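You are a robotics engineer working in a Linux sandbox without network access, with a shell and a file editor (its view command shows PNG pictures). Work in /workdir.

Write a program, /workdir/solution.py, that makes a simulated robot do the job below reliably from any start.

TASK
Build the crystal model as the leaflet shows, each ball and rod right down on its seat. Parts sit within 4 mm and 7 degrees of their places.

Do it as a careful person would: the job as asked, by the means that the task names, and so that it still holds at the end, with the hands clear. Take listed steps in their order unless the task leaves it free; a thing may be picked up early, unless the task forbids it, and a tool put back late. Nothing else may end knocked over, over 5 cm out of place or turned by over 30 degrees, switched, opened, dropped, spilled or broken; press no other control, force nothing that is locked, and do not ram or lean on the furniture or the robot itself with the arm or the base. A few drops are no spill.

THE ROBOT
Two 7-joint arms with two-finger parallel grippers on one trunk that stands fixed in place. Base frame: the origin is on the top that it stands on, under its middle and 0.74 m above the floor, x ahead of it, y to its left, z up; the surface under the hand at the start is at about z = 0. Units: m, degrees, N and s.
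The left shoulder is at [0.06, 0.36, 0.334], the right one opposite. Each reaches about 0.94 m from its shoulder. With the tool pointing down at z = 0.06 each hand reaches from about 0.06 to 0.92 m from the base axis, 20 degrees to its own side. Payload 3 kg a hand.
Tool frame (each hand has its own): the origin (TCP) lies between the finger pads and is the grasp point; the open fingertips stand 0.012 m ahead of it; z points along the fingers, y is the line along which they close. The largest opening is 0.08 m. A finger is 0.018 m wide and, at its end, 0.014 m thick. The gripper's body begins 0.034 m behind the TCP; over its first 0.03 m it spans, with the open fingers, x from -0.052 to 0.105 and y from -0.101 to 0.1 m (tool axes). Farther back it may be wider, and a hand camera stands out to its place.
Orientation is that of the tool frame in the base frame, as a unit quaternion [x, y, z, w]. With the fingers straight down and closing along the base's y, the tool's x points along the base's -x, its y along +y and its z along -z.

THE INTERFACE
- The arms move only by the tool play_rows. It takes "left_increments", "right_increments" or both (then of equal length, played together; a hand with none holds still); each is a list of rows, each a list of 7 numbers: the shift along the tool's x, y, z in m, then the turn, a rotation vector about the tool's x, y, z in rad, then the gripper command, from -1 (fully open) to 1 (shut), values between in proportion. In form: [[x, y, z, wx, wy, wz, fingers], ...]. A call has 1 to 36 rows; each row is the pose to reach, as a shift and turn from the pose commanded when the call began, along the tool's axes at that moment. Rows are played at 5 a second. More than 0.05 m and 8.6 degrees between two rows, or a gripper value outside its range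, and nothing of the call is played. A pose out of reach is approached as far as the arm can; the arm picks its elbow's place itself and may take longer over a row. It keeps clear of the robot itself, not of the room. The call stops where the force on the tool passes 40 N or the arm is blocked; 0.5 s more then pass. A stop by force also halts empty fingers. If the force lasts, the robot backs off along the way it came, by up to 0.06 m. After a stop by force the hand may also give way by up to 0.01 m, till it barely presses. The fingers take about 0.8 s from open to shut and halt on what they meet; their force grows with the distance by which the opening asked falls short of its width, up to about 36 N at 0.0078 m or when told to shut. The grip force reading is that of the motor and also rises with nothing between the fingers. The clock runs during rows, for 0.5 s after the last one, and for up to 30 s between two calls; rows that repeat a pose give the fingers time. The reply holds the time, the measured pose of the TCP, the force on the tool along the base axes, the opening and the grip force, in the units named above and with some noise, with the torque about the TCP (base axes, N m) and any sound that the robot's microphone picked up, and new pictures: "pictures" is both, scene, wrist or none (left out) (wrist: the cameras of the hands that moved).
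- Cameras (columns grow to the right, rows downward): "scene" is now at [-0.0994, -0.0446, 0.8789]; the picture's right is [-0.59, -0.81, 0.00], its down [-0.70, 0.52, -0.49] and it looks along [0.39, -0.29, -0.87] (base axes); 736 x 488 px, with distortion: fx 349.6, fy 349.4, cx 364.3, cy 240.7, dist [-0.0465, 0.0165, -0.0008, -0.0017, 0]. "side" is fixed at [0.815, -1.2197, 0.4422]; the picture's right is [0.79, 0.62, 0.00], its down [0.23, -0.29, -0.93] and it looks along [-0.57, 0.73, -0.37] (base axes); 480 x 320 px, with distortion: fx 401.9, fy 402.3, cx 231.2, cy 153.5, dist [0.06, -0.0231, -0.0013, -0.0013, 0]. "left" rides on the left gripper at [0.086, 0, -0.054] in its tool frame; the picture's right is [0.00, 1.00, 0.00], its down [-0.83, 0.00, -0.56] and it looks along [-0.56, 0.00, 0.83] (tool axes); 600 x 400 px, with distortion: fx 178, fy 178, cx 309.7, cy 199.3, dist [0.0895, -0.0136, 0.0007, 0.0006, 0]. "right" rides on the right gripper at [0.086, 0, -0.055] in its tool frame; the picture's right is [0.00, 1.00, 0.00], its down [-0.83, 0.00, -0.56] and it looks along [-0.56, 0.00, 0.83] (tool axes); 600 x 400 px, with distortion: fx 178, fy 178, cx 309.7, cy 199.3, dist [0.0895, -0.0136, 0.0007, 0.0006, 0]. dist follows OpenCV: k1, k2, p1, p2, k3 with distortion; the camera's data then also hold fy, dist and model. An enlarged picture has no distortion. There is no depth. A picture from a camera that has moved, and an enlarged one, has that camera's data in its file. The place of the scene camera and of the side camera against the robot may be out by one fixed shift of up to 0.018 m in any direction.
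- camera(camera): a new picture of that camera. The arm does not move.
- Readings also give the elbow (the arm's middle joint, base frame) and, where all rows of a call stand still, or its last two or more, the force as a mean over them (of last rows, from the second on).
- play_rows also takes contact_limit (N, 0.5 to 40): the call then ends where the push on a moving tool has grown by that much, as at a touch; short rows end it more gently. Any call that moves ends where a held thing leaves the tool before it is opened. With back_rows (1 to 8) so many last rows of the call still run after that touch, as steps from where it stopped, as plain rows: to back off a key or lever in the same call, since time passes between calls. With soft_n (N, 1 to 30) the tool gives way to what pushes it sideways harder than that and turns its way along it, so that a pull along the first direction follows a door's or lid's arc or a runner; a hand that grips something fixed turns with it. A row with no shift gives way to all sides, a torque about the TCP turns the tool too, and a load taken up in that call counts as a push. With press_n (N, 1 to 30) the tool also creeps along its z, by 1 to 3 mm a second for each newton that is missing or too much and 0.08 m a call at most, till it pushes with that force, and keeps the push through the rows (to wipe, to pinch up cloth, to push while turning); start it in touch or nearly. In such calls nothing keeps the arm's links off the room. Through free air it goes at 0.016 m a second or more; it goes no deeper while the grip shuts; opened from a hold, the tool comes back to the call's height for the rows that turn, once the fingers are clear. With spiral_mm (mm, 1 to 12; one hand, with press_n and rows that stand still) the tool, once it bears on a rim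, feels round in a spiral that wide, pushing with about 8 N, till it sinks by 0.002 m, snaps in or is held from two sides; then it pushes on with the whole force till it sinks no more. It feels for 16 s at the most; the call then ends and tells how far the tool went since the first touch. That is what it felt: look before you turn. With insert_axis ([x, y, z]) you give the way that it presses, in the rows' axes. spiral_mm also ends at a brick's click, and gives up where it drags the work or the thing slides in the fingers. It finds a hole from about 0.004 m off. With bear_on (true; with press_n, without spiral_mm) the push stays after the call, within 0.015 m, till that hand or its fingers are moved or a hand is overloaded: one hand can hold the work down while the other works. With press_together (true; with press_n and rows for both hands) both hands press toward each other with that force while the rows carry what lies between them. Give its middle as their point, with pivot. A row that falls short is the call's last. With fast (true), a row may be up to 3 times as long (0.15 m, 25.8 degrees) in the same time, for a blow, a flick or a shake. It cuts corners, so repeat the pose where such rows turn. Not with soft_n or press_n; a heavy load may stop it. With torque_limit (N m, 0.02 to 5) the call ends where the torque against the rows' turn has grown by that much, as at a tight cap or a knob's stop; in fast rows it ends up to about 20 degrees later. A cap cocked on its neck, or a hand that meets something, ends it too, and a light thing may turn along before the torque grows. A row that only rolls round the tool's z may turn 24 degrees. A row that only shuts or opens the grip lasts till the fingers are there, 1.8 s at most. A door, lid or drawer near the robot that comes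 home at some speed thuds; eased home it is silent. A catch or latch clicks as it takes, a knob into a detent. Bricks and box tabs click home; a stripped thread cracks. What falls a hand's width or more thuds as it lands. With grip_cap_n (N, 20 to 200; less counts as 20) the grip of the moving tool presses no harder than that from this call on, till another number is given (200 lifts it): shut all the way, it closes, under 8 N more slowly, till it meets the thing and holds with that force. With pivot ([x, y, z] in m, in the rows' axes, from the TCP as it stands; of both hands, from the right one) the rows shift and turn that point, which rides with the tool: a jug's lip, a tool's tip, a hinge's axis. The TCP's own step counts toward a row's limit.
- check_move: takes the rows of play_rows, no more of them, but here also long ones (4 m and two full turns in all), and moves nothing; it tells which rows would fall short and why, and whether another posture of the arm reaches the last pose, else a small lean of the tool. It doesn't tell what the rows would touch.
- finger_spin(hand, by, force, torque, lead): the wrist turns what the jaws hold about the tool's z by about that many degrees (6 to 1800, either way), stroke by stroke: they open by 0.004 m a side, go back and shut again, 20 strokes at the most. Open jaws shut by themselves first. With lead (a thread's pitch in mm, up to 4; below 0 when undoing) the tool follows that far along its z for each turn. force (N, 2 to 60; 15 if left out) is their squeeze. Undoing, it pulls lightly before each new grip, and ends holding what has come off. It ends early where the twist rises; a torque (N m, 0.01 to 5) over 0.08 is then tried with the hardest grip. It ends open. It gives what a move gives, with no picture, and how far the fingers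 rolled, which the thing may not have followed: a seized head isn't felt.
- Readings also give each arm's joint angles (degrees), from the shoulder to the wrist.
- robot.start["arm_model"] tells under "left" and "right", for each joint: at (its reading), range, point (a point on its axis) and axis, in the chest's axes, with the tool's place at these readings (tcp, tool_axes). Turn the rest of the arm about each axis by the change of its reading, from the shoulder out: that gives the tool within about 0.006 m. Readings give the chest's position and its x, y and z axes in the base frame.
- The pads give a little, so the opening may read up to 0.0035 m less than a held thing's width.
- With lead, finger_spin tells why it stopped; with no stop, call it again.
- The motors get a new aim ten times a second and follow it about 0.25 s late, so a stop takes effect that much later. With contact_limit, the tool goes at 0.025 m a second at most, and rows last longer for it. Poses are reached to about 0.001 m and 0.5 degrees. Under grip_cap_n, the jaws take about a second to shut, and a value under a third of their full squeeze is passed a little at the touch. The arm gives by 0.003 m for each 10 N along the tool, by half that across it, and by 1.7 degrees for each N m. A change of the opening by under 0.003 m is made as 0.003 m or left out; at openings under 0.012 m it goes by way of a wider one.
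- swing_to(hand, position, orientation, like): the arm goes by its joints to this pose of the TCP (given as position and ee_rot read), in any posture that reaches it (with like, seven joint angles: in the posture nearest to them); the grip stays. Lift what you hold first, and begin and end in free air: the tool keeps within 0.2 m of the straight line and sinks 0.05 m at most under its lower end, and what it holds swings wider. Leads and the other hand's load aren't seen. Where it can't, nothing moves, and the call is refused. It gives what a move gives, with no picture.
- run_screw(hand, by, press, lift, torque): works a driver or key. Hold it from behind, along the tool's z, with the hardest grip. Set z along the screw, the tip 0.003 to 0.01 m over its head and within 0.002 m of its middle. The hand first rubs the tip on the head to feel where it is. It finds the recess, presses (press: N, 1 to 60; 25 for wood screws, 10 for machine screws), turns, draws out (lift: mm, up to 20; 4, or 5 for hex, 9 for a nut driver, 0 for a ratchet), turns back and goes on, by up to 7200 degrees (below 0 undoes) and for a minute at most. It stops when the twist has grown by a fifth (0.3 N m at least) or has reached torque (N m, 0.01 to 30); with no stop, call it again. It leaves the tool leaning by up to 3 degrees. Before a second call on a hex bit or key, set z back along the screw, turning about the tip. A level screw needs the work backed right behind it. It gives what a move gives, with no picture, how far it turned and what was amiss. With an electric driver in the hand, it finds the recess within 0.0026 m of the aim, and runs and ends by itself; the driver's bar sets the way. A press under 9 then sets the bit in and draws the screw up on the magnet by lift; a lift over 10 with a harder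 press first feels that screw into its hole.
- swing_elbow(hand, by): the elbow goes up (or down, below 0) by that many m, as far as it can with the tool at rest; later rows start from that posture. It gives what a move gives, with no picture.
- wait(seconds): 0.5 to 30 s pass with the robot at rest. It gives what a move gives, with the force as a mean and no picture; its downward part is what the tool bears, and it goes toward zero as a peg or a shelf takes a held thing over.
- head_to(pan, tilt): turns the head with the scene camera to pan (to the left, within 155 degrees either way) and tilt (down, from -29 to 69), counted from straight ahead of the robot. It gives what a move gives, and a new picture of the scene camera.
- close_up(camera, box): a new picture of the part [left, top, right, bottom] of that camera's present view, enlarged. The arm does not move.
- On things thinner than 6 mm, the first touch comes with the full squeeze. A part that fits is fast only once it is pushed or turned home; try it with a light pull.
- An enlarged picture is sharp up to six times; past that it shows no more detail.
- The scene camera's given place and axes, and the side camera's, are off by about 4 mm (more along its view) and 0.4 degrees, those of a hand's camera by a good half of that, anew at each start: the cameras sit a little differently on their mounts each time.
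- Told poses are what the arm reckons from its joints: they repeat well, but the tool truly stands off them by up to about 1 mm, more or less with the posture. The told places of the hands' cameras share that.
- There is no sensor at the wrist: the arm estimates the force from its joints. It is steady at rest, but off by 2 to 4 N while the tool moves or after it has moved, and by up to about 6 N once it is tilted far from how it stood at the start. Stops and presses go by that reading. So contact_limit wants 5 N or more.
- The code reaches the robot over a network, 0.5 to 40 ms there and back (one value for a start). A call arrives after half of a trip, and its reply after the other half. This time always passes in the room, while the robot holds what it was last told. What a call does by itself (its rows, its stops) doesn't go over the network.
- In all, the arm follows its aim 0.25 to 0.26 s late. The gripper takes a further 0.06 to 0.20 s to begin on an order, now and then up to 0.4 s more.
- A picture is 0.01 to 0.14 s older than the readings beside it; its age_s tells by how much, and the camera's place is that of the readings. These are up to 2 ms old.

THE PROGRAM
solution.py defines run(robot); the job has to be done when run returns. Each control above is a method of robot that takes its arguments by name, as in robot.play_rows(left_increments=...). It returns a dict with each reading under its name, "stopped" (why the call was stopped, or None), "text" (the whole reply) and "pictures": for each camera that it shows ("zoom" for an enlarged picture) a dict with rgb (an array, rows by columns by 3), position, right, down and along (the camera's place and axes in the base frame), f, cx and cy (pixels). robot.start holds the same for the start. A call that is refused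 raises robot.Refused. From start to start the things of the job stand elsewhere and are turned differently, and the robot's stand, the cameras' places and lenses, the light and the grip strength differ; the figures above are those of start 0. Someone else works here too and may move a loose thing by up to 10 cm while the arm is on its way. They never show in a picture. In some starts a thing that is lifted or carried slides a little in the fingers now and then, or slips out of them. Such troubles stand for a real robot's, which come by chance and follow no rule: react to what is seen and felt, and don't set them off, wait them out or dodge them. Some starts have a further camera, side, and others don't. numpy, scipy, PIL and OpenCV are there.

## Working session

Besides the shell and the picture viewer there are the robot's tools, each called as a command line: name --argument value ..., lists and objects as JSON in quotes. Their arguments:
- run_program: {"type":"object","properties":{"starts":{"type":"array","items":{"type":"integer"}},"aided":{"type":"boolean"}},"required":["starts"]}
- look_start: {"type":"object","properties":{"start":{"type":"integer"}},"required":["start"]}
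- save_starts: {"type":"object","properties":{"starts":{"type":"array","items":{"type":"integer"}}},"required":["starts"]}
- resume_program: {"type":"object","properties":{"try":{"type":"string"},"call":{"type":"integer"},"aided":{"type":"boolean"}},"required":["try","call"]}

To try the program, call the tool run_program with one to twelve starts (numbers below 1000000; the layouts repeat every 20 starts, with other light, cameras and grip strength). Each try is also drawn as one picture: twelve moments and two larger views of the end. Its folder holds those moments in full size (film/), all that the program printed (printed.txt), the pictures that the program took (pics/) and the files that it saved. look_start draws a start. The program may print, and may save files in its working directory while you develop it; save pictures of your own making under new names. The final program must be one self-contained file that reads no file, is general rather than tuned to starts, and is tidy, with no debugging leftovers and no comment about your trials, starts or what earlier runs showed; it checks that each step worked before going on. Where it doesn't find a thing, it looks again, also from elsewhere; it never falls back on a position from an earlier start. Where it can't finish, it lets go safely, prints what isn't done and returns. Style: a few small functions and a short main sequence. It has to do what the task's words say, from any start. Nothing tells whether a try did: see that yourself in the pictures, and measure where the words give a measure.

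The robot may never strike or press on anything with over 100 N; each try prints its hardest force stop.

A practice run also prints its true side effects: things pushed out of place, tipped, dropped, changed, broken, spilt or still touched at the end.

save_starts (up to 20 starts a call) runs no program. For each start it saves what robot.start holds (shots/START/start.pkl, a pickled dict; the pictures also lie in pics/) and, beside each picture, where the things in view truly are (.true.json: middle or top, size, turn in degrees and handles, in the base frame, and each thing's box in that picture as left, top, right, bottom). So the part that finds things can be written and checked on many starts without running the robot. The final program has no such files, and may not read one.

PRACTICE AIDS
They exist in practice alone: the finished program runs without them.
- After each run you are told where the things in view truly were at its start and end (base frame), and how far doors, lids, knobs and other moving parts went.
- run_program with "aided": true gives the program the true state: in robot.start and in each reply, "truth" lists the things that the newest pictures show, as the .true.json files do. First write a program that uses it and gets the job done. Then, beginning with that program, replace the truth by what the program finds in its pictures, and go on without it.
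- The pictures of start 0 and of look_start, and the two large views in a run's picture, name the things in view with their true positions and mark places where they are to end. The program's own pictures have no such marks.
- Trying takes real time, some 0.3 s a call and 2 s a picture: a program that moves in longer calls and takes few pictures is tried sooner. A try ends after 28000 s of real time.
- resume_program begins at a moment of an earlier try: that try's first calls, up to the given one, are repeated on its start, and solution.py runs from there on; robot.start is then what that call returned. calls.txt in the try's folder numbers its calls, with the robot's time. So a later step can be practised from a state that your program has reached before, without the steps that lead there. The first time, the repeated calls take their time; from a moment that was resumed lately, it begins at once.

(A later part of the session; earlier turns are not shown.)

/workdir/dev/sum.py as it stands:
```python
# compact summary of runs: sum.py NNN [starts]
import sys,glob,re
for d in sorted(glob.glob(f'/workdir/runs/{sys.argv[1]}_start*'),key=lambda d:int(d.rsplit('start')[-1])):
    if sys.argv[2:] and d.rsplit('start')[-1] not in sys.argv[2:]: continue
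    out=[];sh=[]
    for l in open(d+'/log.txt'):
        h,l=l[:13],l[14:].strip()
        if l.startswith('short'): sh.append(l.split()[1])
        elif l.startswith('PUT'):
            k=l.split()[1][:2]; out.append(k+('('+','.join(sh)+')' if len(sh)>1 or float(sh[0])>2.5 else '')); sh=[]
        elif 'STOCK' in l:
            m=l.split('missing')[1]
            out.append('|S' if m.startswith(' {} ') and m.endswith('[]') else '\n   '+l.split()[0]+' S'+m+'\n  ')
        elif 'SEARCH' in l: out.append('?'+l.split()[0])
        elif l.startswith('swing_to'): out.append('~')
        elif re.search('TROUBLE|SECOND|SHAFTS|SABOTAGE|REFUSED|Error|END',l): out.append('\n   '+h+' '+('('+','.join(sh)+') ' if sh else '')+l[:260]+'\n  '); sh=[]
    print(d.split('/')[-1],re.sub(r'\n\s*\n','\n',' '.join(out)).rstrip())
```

View /workdir/runs/016_start6/film.png

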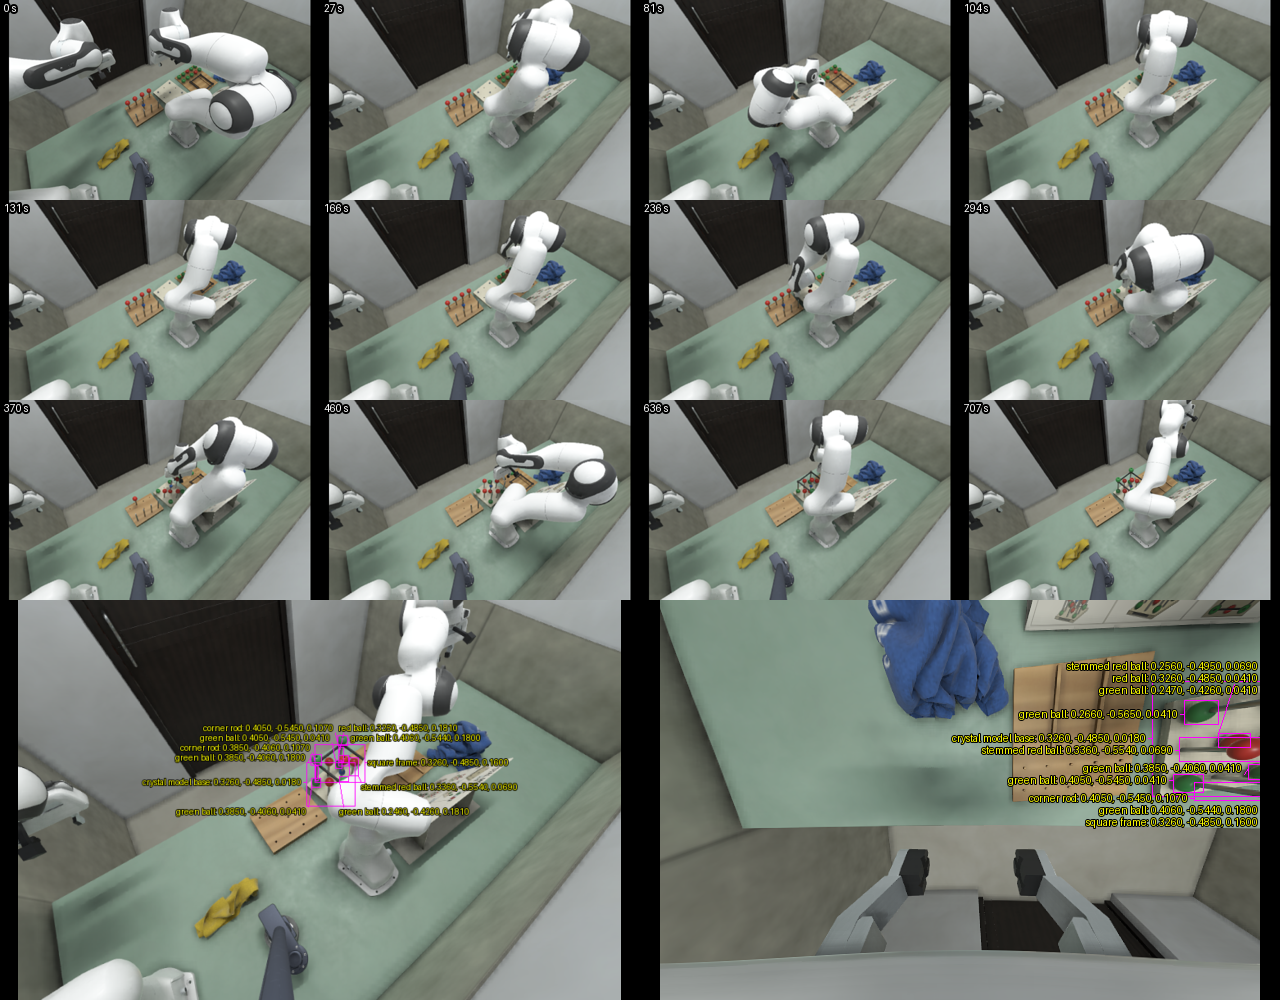

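run_program --starts '[0,1,2,3,7,9,11,12]' --aided true

```text
start 0: the program ran to its end; ended at 1143 s after 1004 calls; force stops 0; side effects: none; picture: runs/017_start0/film.png
truly, at the start (base frame, m): crystal model base middle [0.255, -0.5, 0.018], turned 95.0 degrees; green ball middle [0.356, -0.881, 0.025], turned 87.0 degrees; green ball middle [0.359, -0.827, 0.025], turned 87.0 degrees; green ball middle [0.363, -0.719, 0.025], turned 87.0 degrees; green ball middle [0.366, -0.665, 0.025], turned 87.0 degrees; green ball middle [0.301, -0.878, 0.025], turned 87.0 degrees; green ball middle [0.306, -0.77, 0.025], turned 87.0 degrees; green ball middle [0.308, -0.717, 0.025], turned 87.0 degrees; green ball middle [0.311, -0.663, 0.025], turned 87.0 degrees; red ball middle [0.361, -0.773, 0.025], turned 87.0 degrees; red ball middle [0.304, -0.824, 0.025], turned 87.0 degrees; square frame middle [0.188, -0.765, 0.021], turned 87.0 degrees; stemmed red ball middle [0.305, -0.322, 0.073], turned 92.0 degrees; corner rod middle [0.185, -0.327, 0.075], turned 92.0 degrees; stemmed red ball middle [0.303, -0.262, 0.073], turned 92.0 degrees; corner rod middle [0.183, -0.267, 0.075], turned 92.0 degrees
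truly, at the end (base frame, m): crystal model base middle [0.254, -0.499, 0.018], turned 95.0 degrees; green ball middle [0.179, -0.435, 0.18], turned 161.0 degrees; green ball middle [0.19, -0.574, 0.18], turned 87.0 degrees; green ball middle [0.318, -0.424, 0.18], turned 107.0 degrees; green ball middle [0.33, -0.563, 0.18], turned 78.0 degrees; green ball middle [0.179, -0.435, 0.041], turned 178.0 degrees; green ball middle [0.19, -0.575, 0.041], turned 86.0 degrees; green ball middle [0.318, -0.424, 0.041], turned 114.0 degrees; green ball middle [0.33, -0.563, 0.041], turned 98.0 degrees; red ball middle [0.254, -0.499, 0.181], turned 107.0 degrees; red ball middle [0.254, -0.499, 0.041], turned 176.0 degrees; square frame middle [0.254, -0.499, 0.16], turned 95.0 degrees; stemmed red ball middle [0.185, -0.505, 0.069], turned 52.0 degrees; corner rod middle [0.33, -0.563, 0.107], turned -18.0 degrees; stemmed red ball middle [0.248, -0.429, 0.069], turned 72.0 degrees; corner rod middle [0.318, -0.423, 0.107], turned 53.0 degrees
Looking again: no stemmed ball was found that can be brought to its seat.
Looking again: the frame is not where it was.
Looking again: the base was not found.
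Looking again: the base was not found.
Looking again: the base was not found.
Looking again: the base was not found.
Looking again: the base was not found.
Looking again: the base was not found.
Looking again: the base was not found.
Looking again: the base was not found.
Looking again: the base was not found.
Looking again: the base was not found.
Looking again: the base was not found.
Looking again: no green ball was found that can be brought to its seat.
Looking again: the base was not found.
Looking again: no green ball was found that can be brought to its seat.
Looking again: the base was not found.
Looking again: no green ball was found that can be brought to its seat.
Looking again: the base was not found.
Not on its seat: green ball

start 1: the program ran to its end; ended at 1182 s after 860 calls; force stops 0; side effects: cell ba6 on the floor; picture: runs/017_start1/film.png
truly, at the start (base frame, m): crystal model base middle [0.298, -0.495, 0.018], turned -82.0 degrees; green ball middle [0.364, -0.883, 0.025], turned 87.0 degrees; green ball middle [0.367, -0.829, 0.025], turned 87.0 degrees; green ball middle [0.374, -0.721, 0.025], turned 87.0 degrees; green ball middle [0.377, -0.667, 0.025], turned 87.0 degrees; green ball middle [0.309, -0.88, 0.025], turned 87.0 degrees; green ball middle [0.315, -0.772, 0.025], turned 87.0 degrees; green ball middle [0.319, -0.718, 0.025], turned 87.0 degrees; green ball middle [0.322, -0.664, 0.025], turned 87.0 degrees; red ball middle [0.37, -0.775, 0.025], turned 87.0 degrees; red ball middle [0.312, -0.826, 0.025], turned 87.0 degrees; square frame middle [0.198, -0.765, 0.021], turned 87.0 degrees; stemmed red ball middle [0.339, -0.325, 0.073], turned 86.0 degrees; corner rod middle [0.22, -0.316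, 0.075], turned 86.0 degrees; stemmed red ball middle [0.344, -0.265, 0.073], turned 86.0 degrees; corner rod middle [0.224, -0.256, 0.075], turned 86.0 degrees
truly, at the end (base frame, m): crystal model base middle [0.297, -0.495, 0.018], turned -82.0 degrees; green ball middle [0.364, -0.883, 0.025], turned 87.0 degrees; green ball middle [0.367, -0.829, 0.025], turned 87.0 degrees; green ball middle [0.374, -0.721, 0.025], turned 87.0 degrees; green ball middle [0.357, -0.416, 0.041], turned 117.0 degrees; green ball middle [0.309, -0.88, 0.025], turned 87.0 degrees; green ball middle [0.218, -0.436, 0.041], turned -173.0 degrees; green ball middle [0.452, -0.444, -0.721], turned -117.0 degrees; green ball middle [0.238, -0.574, 0.041], turned 86.0 degrees; red ball middle [0.297, -0.495, 0.041], turned 117.0 degrees; red ball middle [0.229, -0.771, 0.025], turned 6.0 degrees; square frame middle [0.198, -0.765, 0.021], turned 87.0 degrees; stemmed red ball middle [0.339, -0.325, 0.073], turned 86.0 degrees; corner rod middle [0.22, -0.316, 0.075], turned 86.0 degrees; stemmed red ball middle [0.344, -0.265, 0.073], turned 86.0 degrees; corner rod middle [0.224, -0.256, 0.075], turned 86.0 degrees
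Looking again: the red ball did not go onto its seat.
Looking again: the red ball did not go onto its seat.
Looking again: the red ball does not sit on its seat.
Looking again: the green ball cannot be brought to a seat as it is held.
Looking again: the green ball cannot be brought to a seat as it is held.
Looking again: the green ball cannot be brought to a seat as it is held.
Looking again: the green ball cannot be brought to a seat as it is held.
Looking again: the green ball cannot be brought to a seat as it is held.
Looking again: the green ball cannot be brought to a seat as it is held.
Looking again: the green ball cannot be brought to a seat as it is held.
Looking again: the green ball cannot be brought to a seat as it is held.
Looking again: the green ball cannot be brought to a seat as it is held.
Looking again: the green ball cannot be brought to a seat as it is held.
Looking again: the green ball cannot be brought to a seat as it is held.
Looking again: the green ball cannot be brought to a seat as it is held.
Looking again: the green ball cannot be brought to a seat as it is held.
Looking again: the green ball cannot be brought to a seat as it is held.
Looking again: the green ball cannot be brought to a seat as it is held.
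Looking again: the green ball cannot be brought to a seat as it is held.
Looking again: the green ball cannot be brought to a seat as it is held.
Not on its seat: green ball, centre rod, stemmed ball, stemmed ball, stemmed ball, stemmed ball, corner rod, corner rod, corner rod, corner rod, frame, green ball, green ball, green ball, green ball, red ball

start 2: the program ran to its end; ended at 591 s after 592 calls; force stops 0; side effects: none; picture: runs/017_start2/film.png
truly, at the start (base frame, m): crystal model base middle [0.313, -0.528, 0.018], turned 87.0 degrees; green ball middle [0.449, -0.939, 0.025], turned 86.0 degrees; green ball middle [0.452, -0.885, 0.025], turned 86.0 degrees; green ball middle [0.459, -0.778, 0.025], turned 86.0 degrees; green ball middle [0.462, -0.724, 0.025], turned 86.0 degrees; green ball middle [0.394, -0.936, 0.025], turned 86.0 degrees; green ball middle [0.401, -0.828, 0.025], turned 86.0 degrees; green ball middle [0.404, -0.774, 0.025], turned 86.0 degrees; green ball middle [0.366, -0.698, 0.025], turned -49.0 degrees; red ball middle [0.455, -0.831, 0.025], turned 86.0 degrees; red ball middle [0.397, -0.882, 0.025], turned 86.0 degrees; square frame middle [0.283, -0.821, 0.021], turned 86.0 degrees; stemmed red ball middle [0.385, -0.37, 0.073], turned 90.0 degrees; corner rod middle [0.265, -0.37, 0.075], turned 90.0 degrees; stemmed red ball middle [0.385, -0.31, 0.073], turned 90.0 degrees; corner rod middle [0.265, -0.31, 0.075], turned 90.0 degrees
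truly, at the end (base frame, m): crystal model base middle [0.313, -0.528, 0.018], turned 87.0 degrees; green ball middle [0.38, -0.602, 0.18], turned 97.0 degrees; green ball middle [0.24, -0.595, 0.18], turned 106.0 degrees; green ball middle [0.247, -0.455, 0.18], turned 107.0 degrees; green ball middle [0.387, -0.462, 0.18], turned 116.0 degrees; green ball middle [0.38, -0.602, 0.041], turned 106.0 degrees; green ball middle [0.24, -0.594, 0.041], turned 87.0 degrees; green ball middle [0.387, -0.462, 0.041], turned 136.0 degrees; green ball middle [0.247, -0.454, 0.041], turned -98.0 degrees; red ball middle [0.313, -0.528, 0.181], turned 107.0 degrees; red ball middle [0.313, -0.528, 0.041], turned 106.0 degrees; square frame middle [0.313, -0.528, 0.16], turned 177.0 degrees; stemmed red ball middle [0.243, -0.524, 0.069], turned 50.0 degrees; corner rod middle [0.38, -0.602, 0.107], turned 61.0 degrees; stemmed red ball middle [0.31, -0.598, 0.069], turned 10.0 degrees; corner rod middle [0.387, -0.462, 0.107], turned 61.0 degrees
The model is built.

start 3: the program ran to its end; ended at 620 s after 622 calls; force stops 0; side effects: none; picture: runs/017_start3/film.png
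truly, at the start (base frame, m): crystal model base middle [0.272, -0.485, 0.018], turned 89.0 degrees; green ball middle [0.433, -0.878, 0.025], turned 88.0 degrees; green ball middle [0.435, -0.824, 0.025], turned 88.0 degrees; green ball middle [0.44, -0.716, 0.025], turned 88.0 degrees; green ball middle [0.442, -0.662, 0.025], turned 88.0 degrees; green ball middle [0.378, -0.876, 0.025], turned 88.0 degrees; green ball middle [0.383, -0.768, 0.025], turned 88.0 degrees; green ball middle [0.385, -0.714, 0.025], turned 88.0 degrees; green ball middle [0.357, -0.633, 0.025], turned 54.0 degrees; red ball middle [0.438, -0.77, 0.025], turned 88.0 degrees; red ball middle [0.381, -0.822, 0.025], turned 88.0 degrees; square frame middle [0.265, -0.764, 0.021], turned 88.0 degrees; stemmed red ball middle [0.407, -0.315, 0.073], turned 92.0 degrees; corner rod middle [0.287, -0.319, 0.075], turned 92.0 degrees; stemmed red ball middle [0.406, -0.255, 0.073], turned 92.0 degrees; corner rod middle [0.286, -0.259, 0.075], turned 92.0 degrees
truly, at the end (base frame, m): crystal model base middle [0.272, -0.485, 0.018], turned 89.0 degrees; green ball middle [0.201, -0.554, 0.181], turned -2.0 degrees; green ball middle [0.344, -0.416, 0.181], turned 128.0 degrees; green ball middle [0.343, -0.556, 0.181], turned 118.0 degrees; green ball middle [0.202, -0.414, 0.181], turned -1.0 degrees; green ball middle [0.342, -0.556, 0.041], turned 107.0 degrees; green ball middle [0.202, -0.554, 0.041], turned 108.0 degrees; green ball middle [0.343, -0.416, 0.041], turned 148.0 degrees; green ball middle [0.203, -0.414, 0.041], turned -36.0 degrees; red ball middle [0.272, -0.484, 0.181], turned 107.0 degrees; red ball middle [0.272, -0.484, 0.041], turned 58.0 degrees; square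 frame middle [0.273, -0.485, 0.16], turned 89.0 degrees; stemmed red ball middle [0.342, -0.486, 0.069], turned 62.0 degrees; corner rod middle [0.203, -0.414, 0.107], turned 82.0 degrees; stemmed red ball middle [0.271, -0.554, 0.069], turned 2.0 degrees; corner rod middle [0.342, -0.556, 0.107], turned 32.0 degrees
Looking again: the base was not found.
The model is built.

start 7: the program ran to its end; ended at 604 s after 633 calls; force stops 0; side effects: cell ba1 on the floor; picture: runs/017_start7/film.png
truly, at the start (base frame, m): crystal model base middle [0.317, -0.527, 0.018], turned 177.0 degrees; green ball middle [0.496, -0.934, 0.025], turned 89.0 degrees; green ball middle [0.497, -0.88, 0.025], turned 89.0 degrees; green ball middle [0.5, -0.772, 0.025], turned 89.0 degrees; green ball middle [0.501, -0.718, 0.025], turned 89.0 degrees; green ball middle [0.441, -0.933, 0.025], turned 89.0 degrees; green ball middle [0.444, -0.825, 0.025], turned 89.0 degrees; green ball middle [0.445, -0.771, 0.025], turned 89.0 degrees; green ball middle [0.446, -0.717, 0.025], turned 89.0 degrees; red ball middle [0.499, -0.826, 0.025], turned 89.0 degrees; red ball middle [0.442, -0.879, 0.025], turned 89.0 degrees; square frame middle [0.326, -0.822, 0.021], turned 89.0 degrees; stemmed red ball middle [0.435, -0.37, 0.073], turned 90.0 degrees; corner rod middle [0.315, -0.37, 0.075], turned 90.0 degrees; stemmed red ball middle [0.435, -0.31, 0.073], turned 90.0 degrees; corner rod middle [0.315, -0.31, 0.075], turned 90.0 degrees
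truly, at the end (base frame, m): crystal model base middle [0.317, -0.528, 0.018], turned 177.0 degrees; green ball middle [0.496, -0.934, 0.025], turned 89.0 degrees; green ball middle [0.876, -0.612, -0.7], turned 165.0 degrees; green ball middle [0.244, -0.594, 0.18], turned 79.0 degrees; green ball middle [0.25, -0.454, 0.18], turned 100.0 degrees; green ball middle [0.383, -0.6, 0.041], turned 110.0 degrees; green ball middle [0.244, -0.594, 0.041], turned -162.0 degrees; green ball middle [0.39, -0.461, 0.041], turned 147.0 degrees; green ball middle [0.25, -0.454, 0.041], turned -82.0 degrees; red ball middle [0.317, -0.527, 0.181], turned 99.0 degrees; red ball middle [0.317, -0.527, 0.041], turned 108.0 degrees; square frame middle [0.317, -0.528, 0.16], turned 87.0 degrees; stemmed red ball middle [0.319, -0.458, 0.069], turned 70.0 degrees; corner rod middle [0.25, -0.455, 0.107], turned 72.0 degrees; stemmed red ball middle [0.314, -0.598, 0.069], turned 60.0 degrees; corner rod middle [0.383, -0.6, 0.107], turned 38.0 degrees
Looking again: a pose was out of reach.
Looking again: a pose was out of reach.
Looking again: a pose was out of reach.
Looking again: a pose was out of reach.
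Looking again: a pose was out of reach.
Looking again: a pose was out of reach.
Looking again: a pose was out of reach.
Looking again: a pose was out of reach.
Looking again: a pose was out of reach.
Looking again: a pose was out of reach.
Looking again: a pose was out of reach.
Looking again: a pose was out of reach.
Looking again: a pose was out of reach.
Looking again: a pose was out of reach.
Looking again: a pose was out of reach.
Looking again: a pose was out of reach.
Looking again: a pose was out of reach.
Looking again: a pose was out of reach.
Looking again: a pose was out of reach.
Looking again: a pose was out of reach.
Not on its seat: green ball, green ball

start 9: the program ran to its end; ended at 688 s after 666 calls; force stops 0; side effects: none; picture: runs/017_start9/film.png
truly, at the start (base frame, m): crystal model base middle [0.303, -0.496, 0.018], turned 92.0 degrees; green ball middle [0.44, -0.87, 0.025], turned 93.0 degrees; green ball middle [0.437, -0.816, 0.025], turned 93.0 degrees; green ball middle [0.431, -0.708, 0.025], turned 93.0 degrees; green ball middle [0.428, -0.654, 0.025], turned 93.0 degrees; green ball middle [0.385, -0.873, 0.025], turned 93.0 degrees; green ball middle [0.379, -0.765, 0.025], turned 93.0 degrees; green ball middle [0.376, -0.711, 0.025], turned 93.0 degrees; green ball middle [0.373, -0.657, 0.025], turned 93.0 degrees; red ball middle [0.434, -0.762, 0.025], turned 93.0 degrees; red ball middle [0.382, -0.819, 0.025], turned 93.0 degrees; square frame middle [0.261, -0.771, 0.021], turned 93.0 degrees; stemmed red ball middle [0.37, -0.35, 0.06], turned 158.0 degrees; corner rod middle [0.268, -0.317, 0.075], turned 93.0 degrees; stemmed red ball middle [0.384, -0.25, 0.073], turned 93.0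 degrees; corner rod middle [0.264, -0.257, 0.075], turned 93.0 degrees
truly, at the end (base frame, m): crystal model base middle [0.302, -0.497, 0.018], turned 92.0 degrees; green ball middle [0.23, -0.429, 0.18], turned 173.0 degrees; green ball middle [0.235, -0.569, 0.181], turned 103.0 degrees; green ball middle [0.369, -0.424, 0.181], turned 113.0 degrees; green ball middle [0.375, -0.564, 0.181], turned 84.0 degrees; green ball middle [0.23, -0.43, 0.041], turned -167.0 degrees; green ball middle [0.235, -0.569, 0.041], turned 92.0 degrees; green ball middle [0.369, -0.425, 0.041], turned -176.0 degrees; green ball middle [0.374, -0.564, 0.041], turned 102.0 degrees; red ball middle [0.302, -0.496, 0.181], turned 112.0 degrees; red ball middle [0.302, -0.497, 0.041], turned 114.0 degrees; square frame middle [0.302, -0.497, 0.16], turned 92.0 degrees; stemmed red ball middle [0.305, -0.567, 0.069], turned 91.0 degrees; corner rod middle [0.23, -0.43, 0.107], turned 64.0 degrees; stemmed red ball middle [0.233, -0.499, 0.069], turned 43.0 degrees; corner rod middle [0.375, -0.564, 0.107], turned 32.0 degrees
Looking again: the stemmed ball slipped out of the fingers.
The model is built.

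start 11: the program ran to its end; ended at 1283 s after 1122 calls; force stops 10, the hardest at 60 N; side effects: none; picture: runs/017_start11/film.png
truly, at the start (base frame, m): crystal model base middle [0.313, -0.564, 0.018], turned 89.0 degrees; green ball middle [0.461, -0.936, 0.025], turned 89.0 degrees; green ball middle [0.462, -0.882, 0.025], turned 89.0 degrees; green ball middle [0.464, -0.774, 0.025], turned 89.0 degrees; green ball middle [0.465, -0.72, 0.025], turned 89.0 degrees; green ball middle [0.406, -0.935, 0.025], turned 89.0 degrees; green ball middle [0.408, -0.827, 0.025], turned 89.0 degrees; green ball middle [0.409, -0.773, 0.025], turned 89.0 degrees; green ball middle [0.41, -0.719, 0.025], turned 89.0 degrees; red ball middle [0.463, -0.828, 0.025], turned 89.0 degrees; red ball middle [0.407, -0.881, 0.025], turned 89.0 degrees; square frame middle [0.29, -0.825, 0.021], turned 89.0 degrees; stemmed red ball middle [0.435, -0.368, 0.073], turned 91.0 degrees; corner rod middle [0.315, -0.37, 0.075], turned 91.0 degrees; stemmed red ball middle [0.434, -0.308, 0.073], turned 91.0 degrees; corner rod middle [0.314, -0.31, 0.075], turned 91.0 degrees
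truly, at the end (base frame, m): crystal model base middle [0.313, -0.564, 0.018], turned 89.0 degrees; green ball middle [0.247, -0.496, 0.213], turned -5.0 degrees; green ball middle [0.385, -0.496, 0.18], turned 132.0 degrees; green ball middle [0.242, -0.634, 0.18], turned 70.0 degrees; green ball middle [0.245, -0.494, 0.18], turned 108.0 degrees; green ball middle [0.242, -0.633, 0.04], turned 100.0 degrees; green ball middle [0.244, -0.493, 0.04], turned 108.0 degrees; green ball middle [0.384, -0.496, 0.04], turned 119.0 degrees; green ball middle [0.382, -0.636, 0.04], turned 98.0 degrees; red ball middle [0.314, -0.564, 0.181], turned 99.0 degrees; red ball middle [0.313, -0.564, 0.041], turned 99.0 degrees; square frame middle [0.313, -0.565, 0.16], turned 179.0 degrees; stemmed red ball middle [0.314, -0.495, 0.069], turned 61.0 degrees; corner rod middle [0.245, -0.493, 0.106], turned 62.0 degrees; stemmed red ball middle [0.383, -0.566, 0.069], turned 61.0 degrees; corner rod middle [0.382, -0.635, 0.106], turned 38.0 degrees
commanded pose is now the measured one.
Looking again: the corner rod had to be set down on the way.
Looking again: no green ball was found that can be brought to its seat.
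Looking again: the base was not found.
Looking again: the green ball slipped out of the fingers.
Looking again: the green ball slipped out of the fingers.
Looking again: no green ball was found that can be brought to its seat.
Looking again: the base was not found.
Looking again: a move was stopped: stopped in row 4 (right hand): the force on the tool passed its limit at 48 N (the readings are from after the stop); the commanded pose is now the measured one.
Looking again: a move was stopped: stopped in row 2 (right hand): the force on the tool passed its limit at 57 N (the readings are from after the stop); the commanded pose is now the measured one.
Looking again: a move was stopped: stopped in row 2 (right hand): the force on the tool passed its limit at 60 N (the readings are from after the stop); the commanded pose is now the measured one.
Looking again: the base was not found.
Looking again: a move was stopped: stopped in row 2 (right hand): the force on the tool passed its limit at 57 N (the readings are from after the stop); the commanded pose is now the measured one.
Looking again: a move was stopped: stopped in row 2 (right hand): the force on the tool passed its limit at 52 N (the readings are from after the stop); the commanded pose is now the measured one.
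Looking again: a move was stopped: stopped in row 2 (right hand): the force on the tool passed its limit at 48 N (the readings are from after the stop); the commanded pose is now the measured one.
Looking again: a move was stopped: stopped in row 2 (right hand): the force on the tool passed its limit at 50 N (the readings are from after the stop); the commanded pose is now the measured one.
Looking again: a move was stopped: stopped in row 2 (right hand): the force on the tool passed its limit at 47 N (the readings are from after the stop); the commanded pose is now the measured one.
Looking again: a move was stopped: stopped in row 2 (right hand): the force on the tool passed its limit at 53 N (the readings are from after the stop); the commanded pose is now the measured one.
Looking again: a move was stopped: stopped in row 3 (right hand): the force on the tool passed its limit at 50 N (the readings are from after the stop); the commanded pose is now the measured one.
Not on its seat: green ball, green ball, green ball

start 12: the program ran to its end; ended at 668 s after 647 calls; force stops 0; side effects: none; picture: runs/017_start12/film.png
truly, at the start (base frame, m): crystal model base middle [0.385, -0.481, 0.018], turned -79.0 degrees; green ball middle [0.432, -0.885, 0.025], turned 91.0 degrees; green ball middle [0.431, -0.831, 0.025], turned 91.0 degrees; green ball middle [0.43, -0.723, 0.025], turned 91.0 degrees; green ball middle [0.429, -0.669, 0.025], turned 91.0 degrees; green ball middle [0.377, -0.885, 0.025], turned 91.0 degrees; green ball middle [0.376, -0.777, 0.025], turned 91.0 degrees; green ball middle [0.375, -0.723, 0.025], turned 91.0 degrees; green ball middle [0.344, -0.611, 0.018], turned -4.0 degrees; red ball middle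 [0.431, -0.777, 0.025], turned 91.0 degrees; red ball middle [0.376, -0.831, 0.025], turned 91.0 degrees; square frame middle [0.258, -0.779, 0.021], turned 91.0 degrees; stemmed red ball middle [0.385, -0.32, 0.073], turned 90.0 degrees; corner rod middle [0.265, -0.32, 0.075], turned 90.0 degrees; stemmed red ball middle [0.385, -0.26, 0.073], turned 90.0 degrees; corner rod middle [0.265, -0.26, 0.075], turned 90.0 degrees
truly, at the end (base frame, m): crystal model base middle [0.385, -0.481, 0.018], turned -79.0 degrees; green ball middle [0.33, -0.564, 0.18], turned 110.0 degrees; green ball middle [0.468, -0.536, 0.18], turned 151.0 degrees; green ball middle [0.441, -0.399, 0.181], turned 140.0 degrees; green ball middle [0.302, -0.426, 0.181], turned 121.0 degrees; green ball middle [0.468, -0.536, 0.041], turned 131.0 degrees; green ball middle [0.33, -0.564, 0.041], turned 101.0 degrees; green ball middle [0.439, -0.399, 0.041], turned 160.0 degrees; green ball middle [0.303, -0.426, 0.041], turned 165.0 degrees; red ball middle [0.385, -0.481, 0.181], turned 121.0 degrees; red ball middle [0.385, -0.481, 0.041], turned 131.0 degrees; square frame middle [0.385, -0.481, 0.16], turned -169.0 degrees; stemmed red ball middle [0.398, -0.55, 0.069], turned 20.0 degrees; corner rod middle [0.468, -0.536, 0.107], turned 57.0 degrees; stemmed red ball middle [0.316, -0.495, 0.069], turned 20.0 degrees; corner rod middle [0.44, -0.399, 0.107], turned 58.0 degrees
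Looking again: the base was not found.
The model is built.
```

```bash
cd /workdir; python3 dev/sum.py 017 0 1 7 | cut -c1-330 | awk '!seen[substr($0,19,60)]++' | head -70
```

```text
017_start0 
   #2 S {'stemmed ball': 1, 'corner rod': -1} built 0 ['frame (189.3 -765.4 15.9) tilt 2 head 177 true-est (-1.3 0.4 5.1) tilt 0']
   ?#6 ?#10 ?#14 gr(3.3) re gr gr gr ~ ce st st st 
   [ 278  317.1] TROUBLE in take : no stemmed ball was found that can be brought to its seat
   #89 S {} built 9 ['frame (189.5 -765.9 15.8) tilt 3 head 168 true-est (-1.5 0.9 5.2) tilt 0']
   st ?#102 co co co co 
   [ 459  520.3] TROUBLE in take : the frame is not where it was
   ~ |S fr ?#155 gr re gr gr gr 
   [ 658  749.9] TROUBLE in take_stock : the base was not found
   [ 658  749.9] TROUBLE in survey : the base was not found
   #194 S {'green ball': 1} built 19 []
   [ 896 1003.0] TROUBLE in take : no green ball was found that can be brought to its seat
   [1004 1142.8] END cpu 238
   #2 S {'stemmed ball': 1} built 0 []
   [ 120  147.9] (13.1,7.1,13.0,5.8,13.9) TROUBLE in put : the red ball did not go onto its seat
   #35 S {} built 1 ['stemmed ball (331.0 -56.5 16.2) tilt 79 head 24 ']
   [ 150  188.7] #36 SECOND stemmed ball (330.9 -56.6 13.9) tilt 81 head 27
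   [ 205  229.5] (14.1,13.5,13.7,7.6,14.2) TROUBLE in put : the red ball did not go onto its seat
   #58 S {'stemmed ball': 2} built 1 []
   [ 243  279.4] (3.0) TROUBLE in put : the red ball does not sit on its seat
   #66 S {'green ball': 2, 'red ball': 1, 'stemmed ball': 1, 'centre rod': 1, 'corner rod': -1} built 1 []
   ~ re ~ gr ?#90 gr(2.7) ?#95 
   [ 347  423.4] TROUBLE in carry : the green ball cannot be brought to a seat as it is held
   #97 S {'stemmed ball': 1} built 4 []
   #99 S {} built 4 ['stemmed ball (331.0 -56.4 15.4) tilt 79 head 24 ']
   [ 401  500.2] #100 SECOND stemmed ball (331.8 -57.3 16.1) tilt 77 head 28
   #102 S {'stemmed ball': 2} built 4 []
   #104 S {'green ball': 2, 'red ball': 1, 'stemmed ball': 1, 'centre rod': 1, 'corner rod': 2} built 4 ['frame (306.0 -180.4 6.8) tilt 2 head -23 ']
   [ 442  544.8] #105 SHAFTS cpu 7.2 ['0.81 (240.0 -136.8 92.2) tilt 12 head 0 ', '0.58 (306.9 -731.4 110.0) tilt 40 head -64 ', '0.51 (406.2 -513.9 20.7) tilt 90 head -81 ', '0.45 (339.1 -390.4 92.8) tilt 63 head -173 ']
   [ 451  579.9] #106 SHAFTS cpu 3.0 ['0.56 (304.9 -66.2 16.5) tilt 83 head 29 ', '0.49 (298.7 -94.7 83.6) tilt 44 head 10 ', '0.47 (228.8 -196.5 103.2) tilt 0 head -7 ', '0.42 (233.1 -136.7 99.2) tilt 0 head 18 ']
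   [ 460  592.9] #107 SHAFTS cpu 2.8 ['0.53 (269.1 -761.6 23.8) tilt 89 head -94 ', '0.49 (389.5 -592.8 33.0) tilt 74 head 2 ', '0.47 (200.2 -812.1 57.6) tilt 93 head 176 ', '0.44 (219.5 -837.1 19.4) tilt 85 head -1 ']
   [ 469  604.6] #108 SHAFTS cpu 2.6 ['0.38 (349.7 -419.6 122.9) tilt 15 head 88 ', '0.30 (466.1 -395.4 23.1) tilt 68 head 95 ', '0.25 (405.4 -474.7 80.5) tilt 83 head -81 ', '0.23 (404.6 -633.3 11.6) tilt 85 head 1 ']
   [ 478  615.2] #109 SHAFTS cpu 2.9 ['0.64 (222.4 -255.5 94.1) tilt 4 head 163 true-est (1.6 -0.5 -19.1) tilt 0', '0.58 (213.5 -160.4 55.5) tilt 75 head 113 ', '0.51 (303.0 -575.4 66.7) tilt 86 head 0 ', '0.45 (378.2 -269.5 25.9) tilt 90 head -95 ']
   #111 S {'stemmed ball': 1} built 4 []
   #113 S {} built 4 ['stemmed ball (331.1 -56.7 16.2) tilt 78 head 24 ']
   [ 531  684.2] #114 SECOND stemmed ball (331.7 -57.3 15.5) tilt 80 head 29
   #116 S {'stemmed ball': 2, 'corner rod': -1} built 4 []
   [ 572  729.5] #119 SHAFTS cpu 7.7 ['0.68 (234.7 -136.6 95.9) tilt 7 head 5 ', '0.67 (185.4 -209.4 34.6) tilt 71 head 16 ', '0.53 (323.6 -392.0 99.0) tilt 64 head -173 ', '0.51 (269.7 -786.6 27.4) tilt 82 head 83 ']
   [ 581  767.9] #120 SHAFTS cpu 3.1 ['0.67 (298.3 -75.4 3.0) tilt 82 head 27 ', '0.61 (292.7 -72.8 14.0) tilt 86 head 28 ', '0.43 (272.3 -98.2 56.1) tilt 56 head 5 ', '0.38 (228.7 -196.4 103.1) tilt 1 head -159 ']
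   [ 590  778.9] #121 SHAFTS cpu 1.8 ['0.69 (296.5 -72.1 17.2) tilt 81 head 26 ', '0.63 (302.3 -77.5 15.7) tilt 81 head 26 ', '0.42 (228.6 -196.5 98.3) tilt 0 head -26 ', '0.42 (232.8 -136.7 94.7) tilt 2 head 113 ']
   #125 S {} built 4 ['stemmed ball (330.9 -56.3 15.3) tilt 80 head 25 ']
   [ 645  851.2] #126 SECOND stemmed ball (332.0 -57.5 16.5) tilt 92 head 25
   [ 686  893.2] #131 SHAFTS cpu 8.3 ['0.85 (236.1 -193.9 88.6) tilt 19 head 18 ', '0.79 (239.1 -136.5 94.6) tilt 13 head 3 ', '0.59 (309.3 -714.2 113.8) tilt 57 head 71 ', '0.49 (268.1 -770.4 22.0) tilt 90 head -93 ']
   [ 695  931.2] #132 SHAFTS cpu 2.9 ['0.94 (262.3 -383.2 31.5) tilt 77 head 178 ', '0.67 (312.3 -73.6 19.5) tilt 63 head 16 ', '0.64 (159.2 -53.8 73.2) tilt 38 head -60 ', '0.43 (306.1 -81.8 53.1) tilt 51 head 12 ']
   [ 704  941.7] #133 SHAFTS cpu 2.2 ['0.60 (304.4 -93.5 89.5) tilt 42 head 12 ', '0.57 (224.2 -256.4 92.8) tilt 2 head -148 true-est (-0.2 0.4 -17.8) tilt 0', '0.55 (293.5 -72.9 15.6) tilt 82 head 27 ', '0.46 (228.3 -196.7 93.4) tilt 2 head -156 ']
   [ 713  955.1] #134 SHAFTS cpu 2.5 ['0.54 (267.5 -774.8 20.7) tilt 88 head -92 ', '0.50 (218.2 -834.1 24.5) tilt 80 head 171 ', '0.48 (195.5 -694.6 22.5) tilt 86 head -3 ', '0.46 (214.1 -814.5 55.4) tilt 85 head -0 ']
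   [ 722  965.5] #135 SHAFTS cpu 2.4 ['0.56 (266.5 -781.4 18.3) tilt 89 head 86 ', '0.55 (208.3 -696.0 23.9) tilt 90 head -3 ', '0.49 (203.9 -835.5 20.8) tilt 90 head 177 ']
   #139 S {} built 4 ['stemmed ball (331.0 -56.4 15.1) tilt 78 head 24 ']
   [ 775 1041.1] #140 SECOND stemmed ball (332.0 -57.3 16.5) tilt 78 head 28
   #144 S {'green ball': 2, 'red ball': 1, 'stemmed ball': 1, 'corner rod': 3} built 4 ['frame (307.2 -180.0 14.8) tilt 6 head -21 ']
   [ 816 1083.8] #145 SHAFTS cpu 8.2 ['0.67 (246.0 -135.8 108.4) tilt 16 head 3 ', '0.66 (247.5 -657.8 123.4) tilt 42 head 152 ', '0.60 (307.6 -729.2 112.2) tilt 34 head -56 ', '0.51 (406.4 -512.9 22.9) tilt 89 head -81 ']
   [ 825 1122.9] #146 SHAFTS cpu 2.4 ['0.56 (311.5 -63.8 18.3) tilt 79 head 26 ', '0.54 (223.7 -260.8 97.8) tilt 7 head -106 true-est (0.3 4.8 -22.8) tilt 0', '0.51 (301.1 -73.8 4.1) tilt 82 head 27 ', '0.47 (320.0 -93.7 92.7) tilt 44 head 10 ']
   [ 834 1134.7] #147 SHAFTS cpu 2.8 ['0.60 (381.7 -590.1 23.9) tilt 86 head 5 ', '0.57 (221.0 -810.8 33.1) tilt 87 head 175 ', '0.56 (201.9 -806.2 58.8) tilt 90 head -3 ', '0.54 (207.7 -694.8 22.5) tilt 91 head -4 ']
   [ 843 1145.6] #148 SHAFTS cpu 3.3 ['0.71 (163.0 -718.8 17.6) tilt 91 head -1 ', '0.53 (325.3 -594.4 18.5) tilt 90 head -172 ', '0.53 (267.9 -774.5 21.6) tilt 88 head -92 ', '0.51 (192.3 -812.1 59.6) tilt 91 head 177 ']
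   [ 852 1157.0] #149 SHAFTS cpu 3.6 ['0.39 (469.7 -523.7 3.9) tilt 90 head 90 ', '0.29 (355.9 -592.3 22.4) tilt 90 head -172 ', '0.23 (389.2 -404.6 84.4) tilt 21 head 66 ', '0.22 (395.5 -464.3 80.2) tilt 81 head -79 ']
   [ 860 1182.1] END cpu 386
017_start7 |S ?#6 ?#10 ?#14 gr ?#20 gr ?#29 re gr ~ gr ce st st st st co co co co fr gr gr re ?#182 
   [ 564  570.9] (17.7) TROUBLE in put : a pose was out of reach
   [ 566  572.4] TROUBLE in survey : a pose was out of reach
   [ 633  603.8] END cpu 63
```

```bash
cd /workdir; python3 dev/sum.py 017 2 3 9 11 12 | cut -c1-230 | awk '!seen[substr($0,19,70)]++' | head -50; awk '$2+0>540 || $3+0>540' runs/017_start7/log.txt | sed -n '1,200p' | grep -n "" | awk -F: '$1>0' | cut -d: -f2- | awk '{print}' | grep -A32 "PUT red ball 1[0-9]" | cut -c1-260
```

```text
017_start2 |S gr gr re ~ gr gr ce st st st st co co co co(2.6) ~ fr gr gr re gr gr |S 
   [ 592  590.6] END cpu 70
017_start3 |S ?#6 ?#10 ?#14 gr gr re gr gr ce st st st st co co co ?#138 co ~ fr gr gr re gr gr 
   [ 600  597.7] TROUBLE in take_stock : the base was not found
   [ 600  597.7] TROUBLE in survey : the base was not found
   |S 
   [ 622  620.0] END cpu 74
017_start9 |S gr(12.1,11.8,1.2) gr ~ re ~ gr gr ce st st 
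   [ 276  313.1] TROUBLE in carry : the stemmed ball slipped out of the fingers
   ~ |S st st co(20.5,1.8) co co co fr gr gr re gr gr ~ |S 
   [ 666  688.3] END cpu 83
017_start11 |S gr re ~ |S gr gr gr ce st st st st co 
   [ 365  407.8] TROUBLE in carry : a move was stopped: stopped in row 4 (right hand): the arm was blocked; the commanded pose is now the measured one
   [ 404  444.3] (0.7) TROUBLE in put : the corner rod had to be set down on the way
   #116 S {'green ball': 2} built 11 []
   co co co fr gr re ~ gr 
   [ 623  666.1] TROUBLE in take : no green ball was found that can be brought to its seat
   [ 677  743.0] TROUBLE in carry : the green ball slipped out of the fingers
   #193 S {'green ball': 3} built 17 []
   #194 S {'green ball': 2} built 17 []
   [ 815  929.4] TROUBLE in put : a move was stopped: stopped in row 4 (right hand): the force on the tool passed its limit at 48 N (the readings are from after the stop); the commanded pose is now the measured one
   #201 S {'green ball': 1} built 17 []
   [ 849  966.3] TROUBLE in put : a move was stopped: stopped in row 2 (right hand): the force on the tool passed its limit at 57 N (the readings are from after the stop); the commanded pose is now the measured one
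   [1117 1275.1] TROUBLE in put : a move was stopped: stopped in row 3 (right hand): the force on the tool passed its limit at 50 N (the readings are from after the stop); the commanded pose is now the measured one
   [1119 1276.6] TROUBLE in carry : the green ball cannot be brought to a seat as it is held
   [1122 1282.6] END cpu 246
   #2 S {} built 0 ['green ball (343.7 -610.4 19.0) tilt 66 head -86 true-est (0.3 -0.6 -1.0) tilt 119', 'stemmed ball (368.6 -128.5 40.6) tilt 74 head -87 ']
   [  39   61.0] #3 SECOND green ball (343.6 -611.1 17.9) tilt 60 head -86 true-est (0.4 0.1 0.1) tilt 119
   [  48   71.6] #4 SECOND stemmed ball (368.8 -128.8 42.7) tilt 67 head -88
   ~ gr gr re gr gr ce st st st st(11.3,1.2) co co co co fr ~ gr gr re gr(2.7) gr 
   [ 647  668.3] END cpu 79
```

```bash
cd /workdir; grep -n "^\[ 5[4-6][0-9]" runs/017_start7/log.txt | cut -d: -f2- | cut -c1-290 | head -34
```

```text
[ 540  548.1] #175 spot_part green ball share 0.93 d (0.3 0.2 0.2) rot [ 0. -0.  0.] tilt 0.0 true-est (-1.2 -1.8 -0.3) tilt 0
[ 541  549.3]   play 3  (498.4 -878.6 58.6) err (0.2 -0.4 0.3) F [1.8, -0.2, -0.6] gap 0.0506 q [-63  45  14  95 -16  41  30] elb [ 0.21 -0.6   0.5 ]  
[ 542  551.2]   play 7 10 (498.3 -878.5 33.4) err (0.1 -0.3 0.1) F [1.1, 0.2, 0.8] gap 0.0506 q [-62  48  14  94 -16  40  29] elb [ 0.21 -0.61  0.48]  
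[ 543  552.5]   play 2  (498.3 -878.5 33.4) err (0.0 0.0 0.0) F [1.0, 0.2, 1.1] gap 0.0362 q [-62  48  14  94 -16  40  29] elb [ 0.21 -0.61  0.48]  
[ 544  554.2]   play 6  (498.0 -878.4 83.2) err (-0.3 0.1 -0.2) tip (-0.3 0.1 -0.2) F [1.2, -0.4, 0.9] gap 0.0362 q [-64  43  16  96 -16  44  29] elb [ 0.2  -0.6   0.51]  
[ 544  554.2] TOOK green ball cpu 1.8 posture [  0.68 -49.81 -19.67  -0.     0.    -0.  ] load (0.3 0.0 8.1) tilt 0 roll -0
[ 545  554.2] #176 spot_load green ball share 0.84 d (-0.1 0.7 0.2) rot [-0.3  0.9  0. ] tilt 0.9 true-est (-1.6 -1.1 -0.9) tilt 0
[ 547  560.9]   play 30  (390.9 -460.1 238.5) err (1.7 -0.1 -0.7) tip (1.7 0.0 -0.7) F [0.3, -0.7, 1.4] gap 0.0362 q [-45 -32  31 162  21  48   7] elb [ 0.01 -0.25  0.64]  
[ 548  560.9] #177 spot_load green ball share 0.89 d (0.4 0.2 -0.2) rot [0.3 1.2 0. ] tilt 1.4 true-est (-0.1 -1.9 -0.4) tilt 1
[ 550  560.9] #178 spot_seat base share 0.63 d (0.4 -0.2 -0.3) rot [0. 0. 0.] tilt 0.0 true-est (0.1 -1.6 -0.1) tilt 0
[ 551  562.9]   play 5  (389.4 -460.0 211.3) err (-0.2 0.5 0.5) tip (-0.2 0.4 0.5) F [0.9, -0.3, 1.3] gap 0.0362 q [-45 -29  32 164  22  41   8] elb [ 0.03 -0.26  0.64]  
[ 552  562.9] #179 spot_load green ball share 0.89 d (-0.3 -0.2 -0.0) rot [0.  0.3 0. ] tilt 0.1 true-est (0.1 -1.5 -0.2) tilt 2
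[ 554  562.9] #180 spot_seat base share 0.66 d (-0.0 0.4 0.6) rot [ 0.   0.  -0.1] tilt 0.0 true-est (0.2 -2.0 -0.7) tilt 0
[ 555  564.4]   play 3  (389.4 -460.1 202.3) err (-0.1 -0.3 -0.1) tip (-0.2 -0.3 -0.1) F [0.3, -0.5, 0.6] gap 0.0362 q [-45 -28  33 165  22  39   8] elb [ 0.03 -0.27  0.65]  
[ 556  566.6]   play 9 12 (390.1 -460.2 189.3) err (0.6 -0.4 9.9) tip (0.6 -0.4 9.9) F [0.0, 0.2, 3.2] gap 0.0362 q [-45 -25  34 166  22  35   8] elb [ 0.04 -0.28  0.65] stopped in row 8 (right hand): the force on the tool changed by as muc 
[ 557  566.6] #181 spot_load green ball share 0.75 d (0.1 0.4 0.0) rot [ 0.4  0.9 -0.1] tilt 0.9 true-est (0.2 -1.7 -0.1) tilt 0
[ 558  566.6] #182 SEARCH green ball
[ 559  566.6] #183 spot_load green ball share 0.90 d (0.6 0.1 -0.4) rot [ 0.6 -0.4 -0.3] tilt 35.4 true-est (0.1 -1.6 -0.1) tilt 0
[ 559  566.6]   short 17.7
[ 560  568.6]   play 6  (389.4 -459.9 223.0) err (-0.1 -0.1 -1.4) tip (-0.2 0.0 -1.3) F [0.1, -0.2, -0.5] gap 0.0362 q [-44 -31  31 164  21  44   8] elb [ 0.02 -0.26  0.64]  
[ 561  568.6] #184 spot_load green ball share 0.84 d (0.3 -0.2 -0.4) rot [-0.1 -0.3  0. ] tilt 35.5 true-est (0.2 -2.0 -0.1) tilt 0
[ 563  568.6] #185 spot_seat base share 0.74 d (-0.3 0.2 -0.1) rot [0.  0.  0.1] tilt 0.0 true-est (0.4 -2.2 -0.7) tilt 0
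[ 564  570.9]   play 8  (385.5 -456.9 216.8) err (1.1 -0.9 7.1) tip (-1.3 1.1 6.7) F [0.9, 0.1, 1.2] gap 0.0362 q [-60 -64  75 174  85  37 -21] elb [-0.01 -0.08  0.49]  ['right hand out of reach, approached as far as the arm can: row 6 (row 6: joint 4 at its end (1 is at the shoulder); sho
[ 564  570.9] TROUBLE in put : a pose was out of reach
[ 565  571.6]   play 6  (385.5 -456.6 216.7) err (0.0 0.3 -60.1) tip (0.0 0.3 -60.1) F [0.8, 0.2, 1.2] gap 0.0362 q [-60 -64  75 174  85  37 -21] elb [-0.01 -0.08  0.49]  ["right hand out of reach, approached as far as the arm can: row 1 (row 1: the arm would meet the robot's body; short b
[ 566  572.4]   play 6  (385.5 -456.7 217.6) err (0.0 -0.1 -162.4) tip (0.0 -0.1 -162.4) F [0.8, -0.1, 0.8] gap 0.0362 q [-60 -64  75 174  85  38 -21] elb [-0.01 -0.08  0.49]  ["right hand out of reach, approached as far as the arm can: row 1 (row 1: the arm would meet the robot's body; sh
[ 566  572.4] TROUBLE in survey : a pose was out of reach
[ 567  573.1]   play 5  (385.5 -456.6 217.6) err (0.0 0.1 -60.0) tip (0.0 0.1 -60.0) F [0.8, -0.2, 0.8] gap 0.0362 q [-60 -64  75 174  85  38 -21] elb [-0.01 -0.08  0.49]  ["right hand out of reach, approached as far as the arm can: row 1 (row 1: the arm would meet the robot's body; short 
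[ 568  573.8]   play 6  (385.5 -456.6 217.6) err (0.0 0.0 -162.4) tip (0.0 -0.0 -162.4) F [0.7, -0.2, 0.8] gap 0.0362 q [-60 -64  75 174  85  38 -21] elb [-0.01 -0.08  0.49]  ["right hand out of reach, approached as far as the arm can: row 1 (row 1: the arm would meet the robot's body; sho
[ 568  573.8] TROUBLE in survey : a pose was out of reach
[ 569  574.5]   play 5  (385.5 -456.6 217.6) err (0.0 0.0 -60.0) tip (0.0 -0.0 -60.0) F [0.7, -0.1, 0.8] gap 0.0362 q [-60 -64  75 174  85  38 -21] elb [-0.01 -0.08  0.49]  ["right hand out of reach, approached as far as the arm can: row 1 (row 1: the arm would meet the robot's body; short
```

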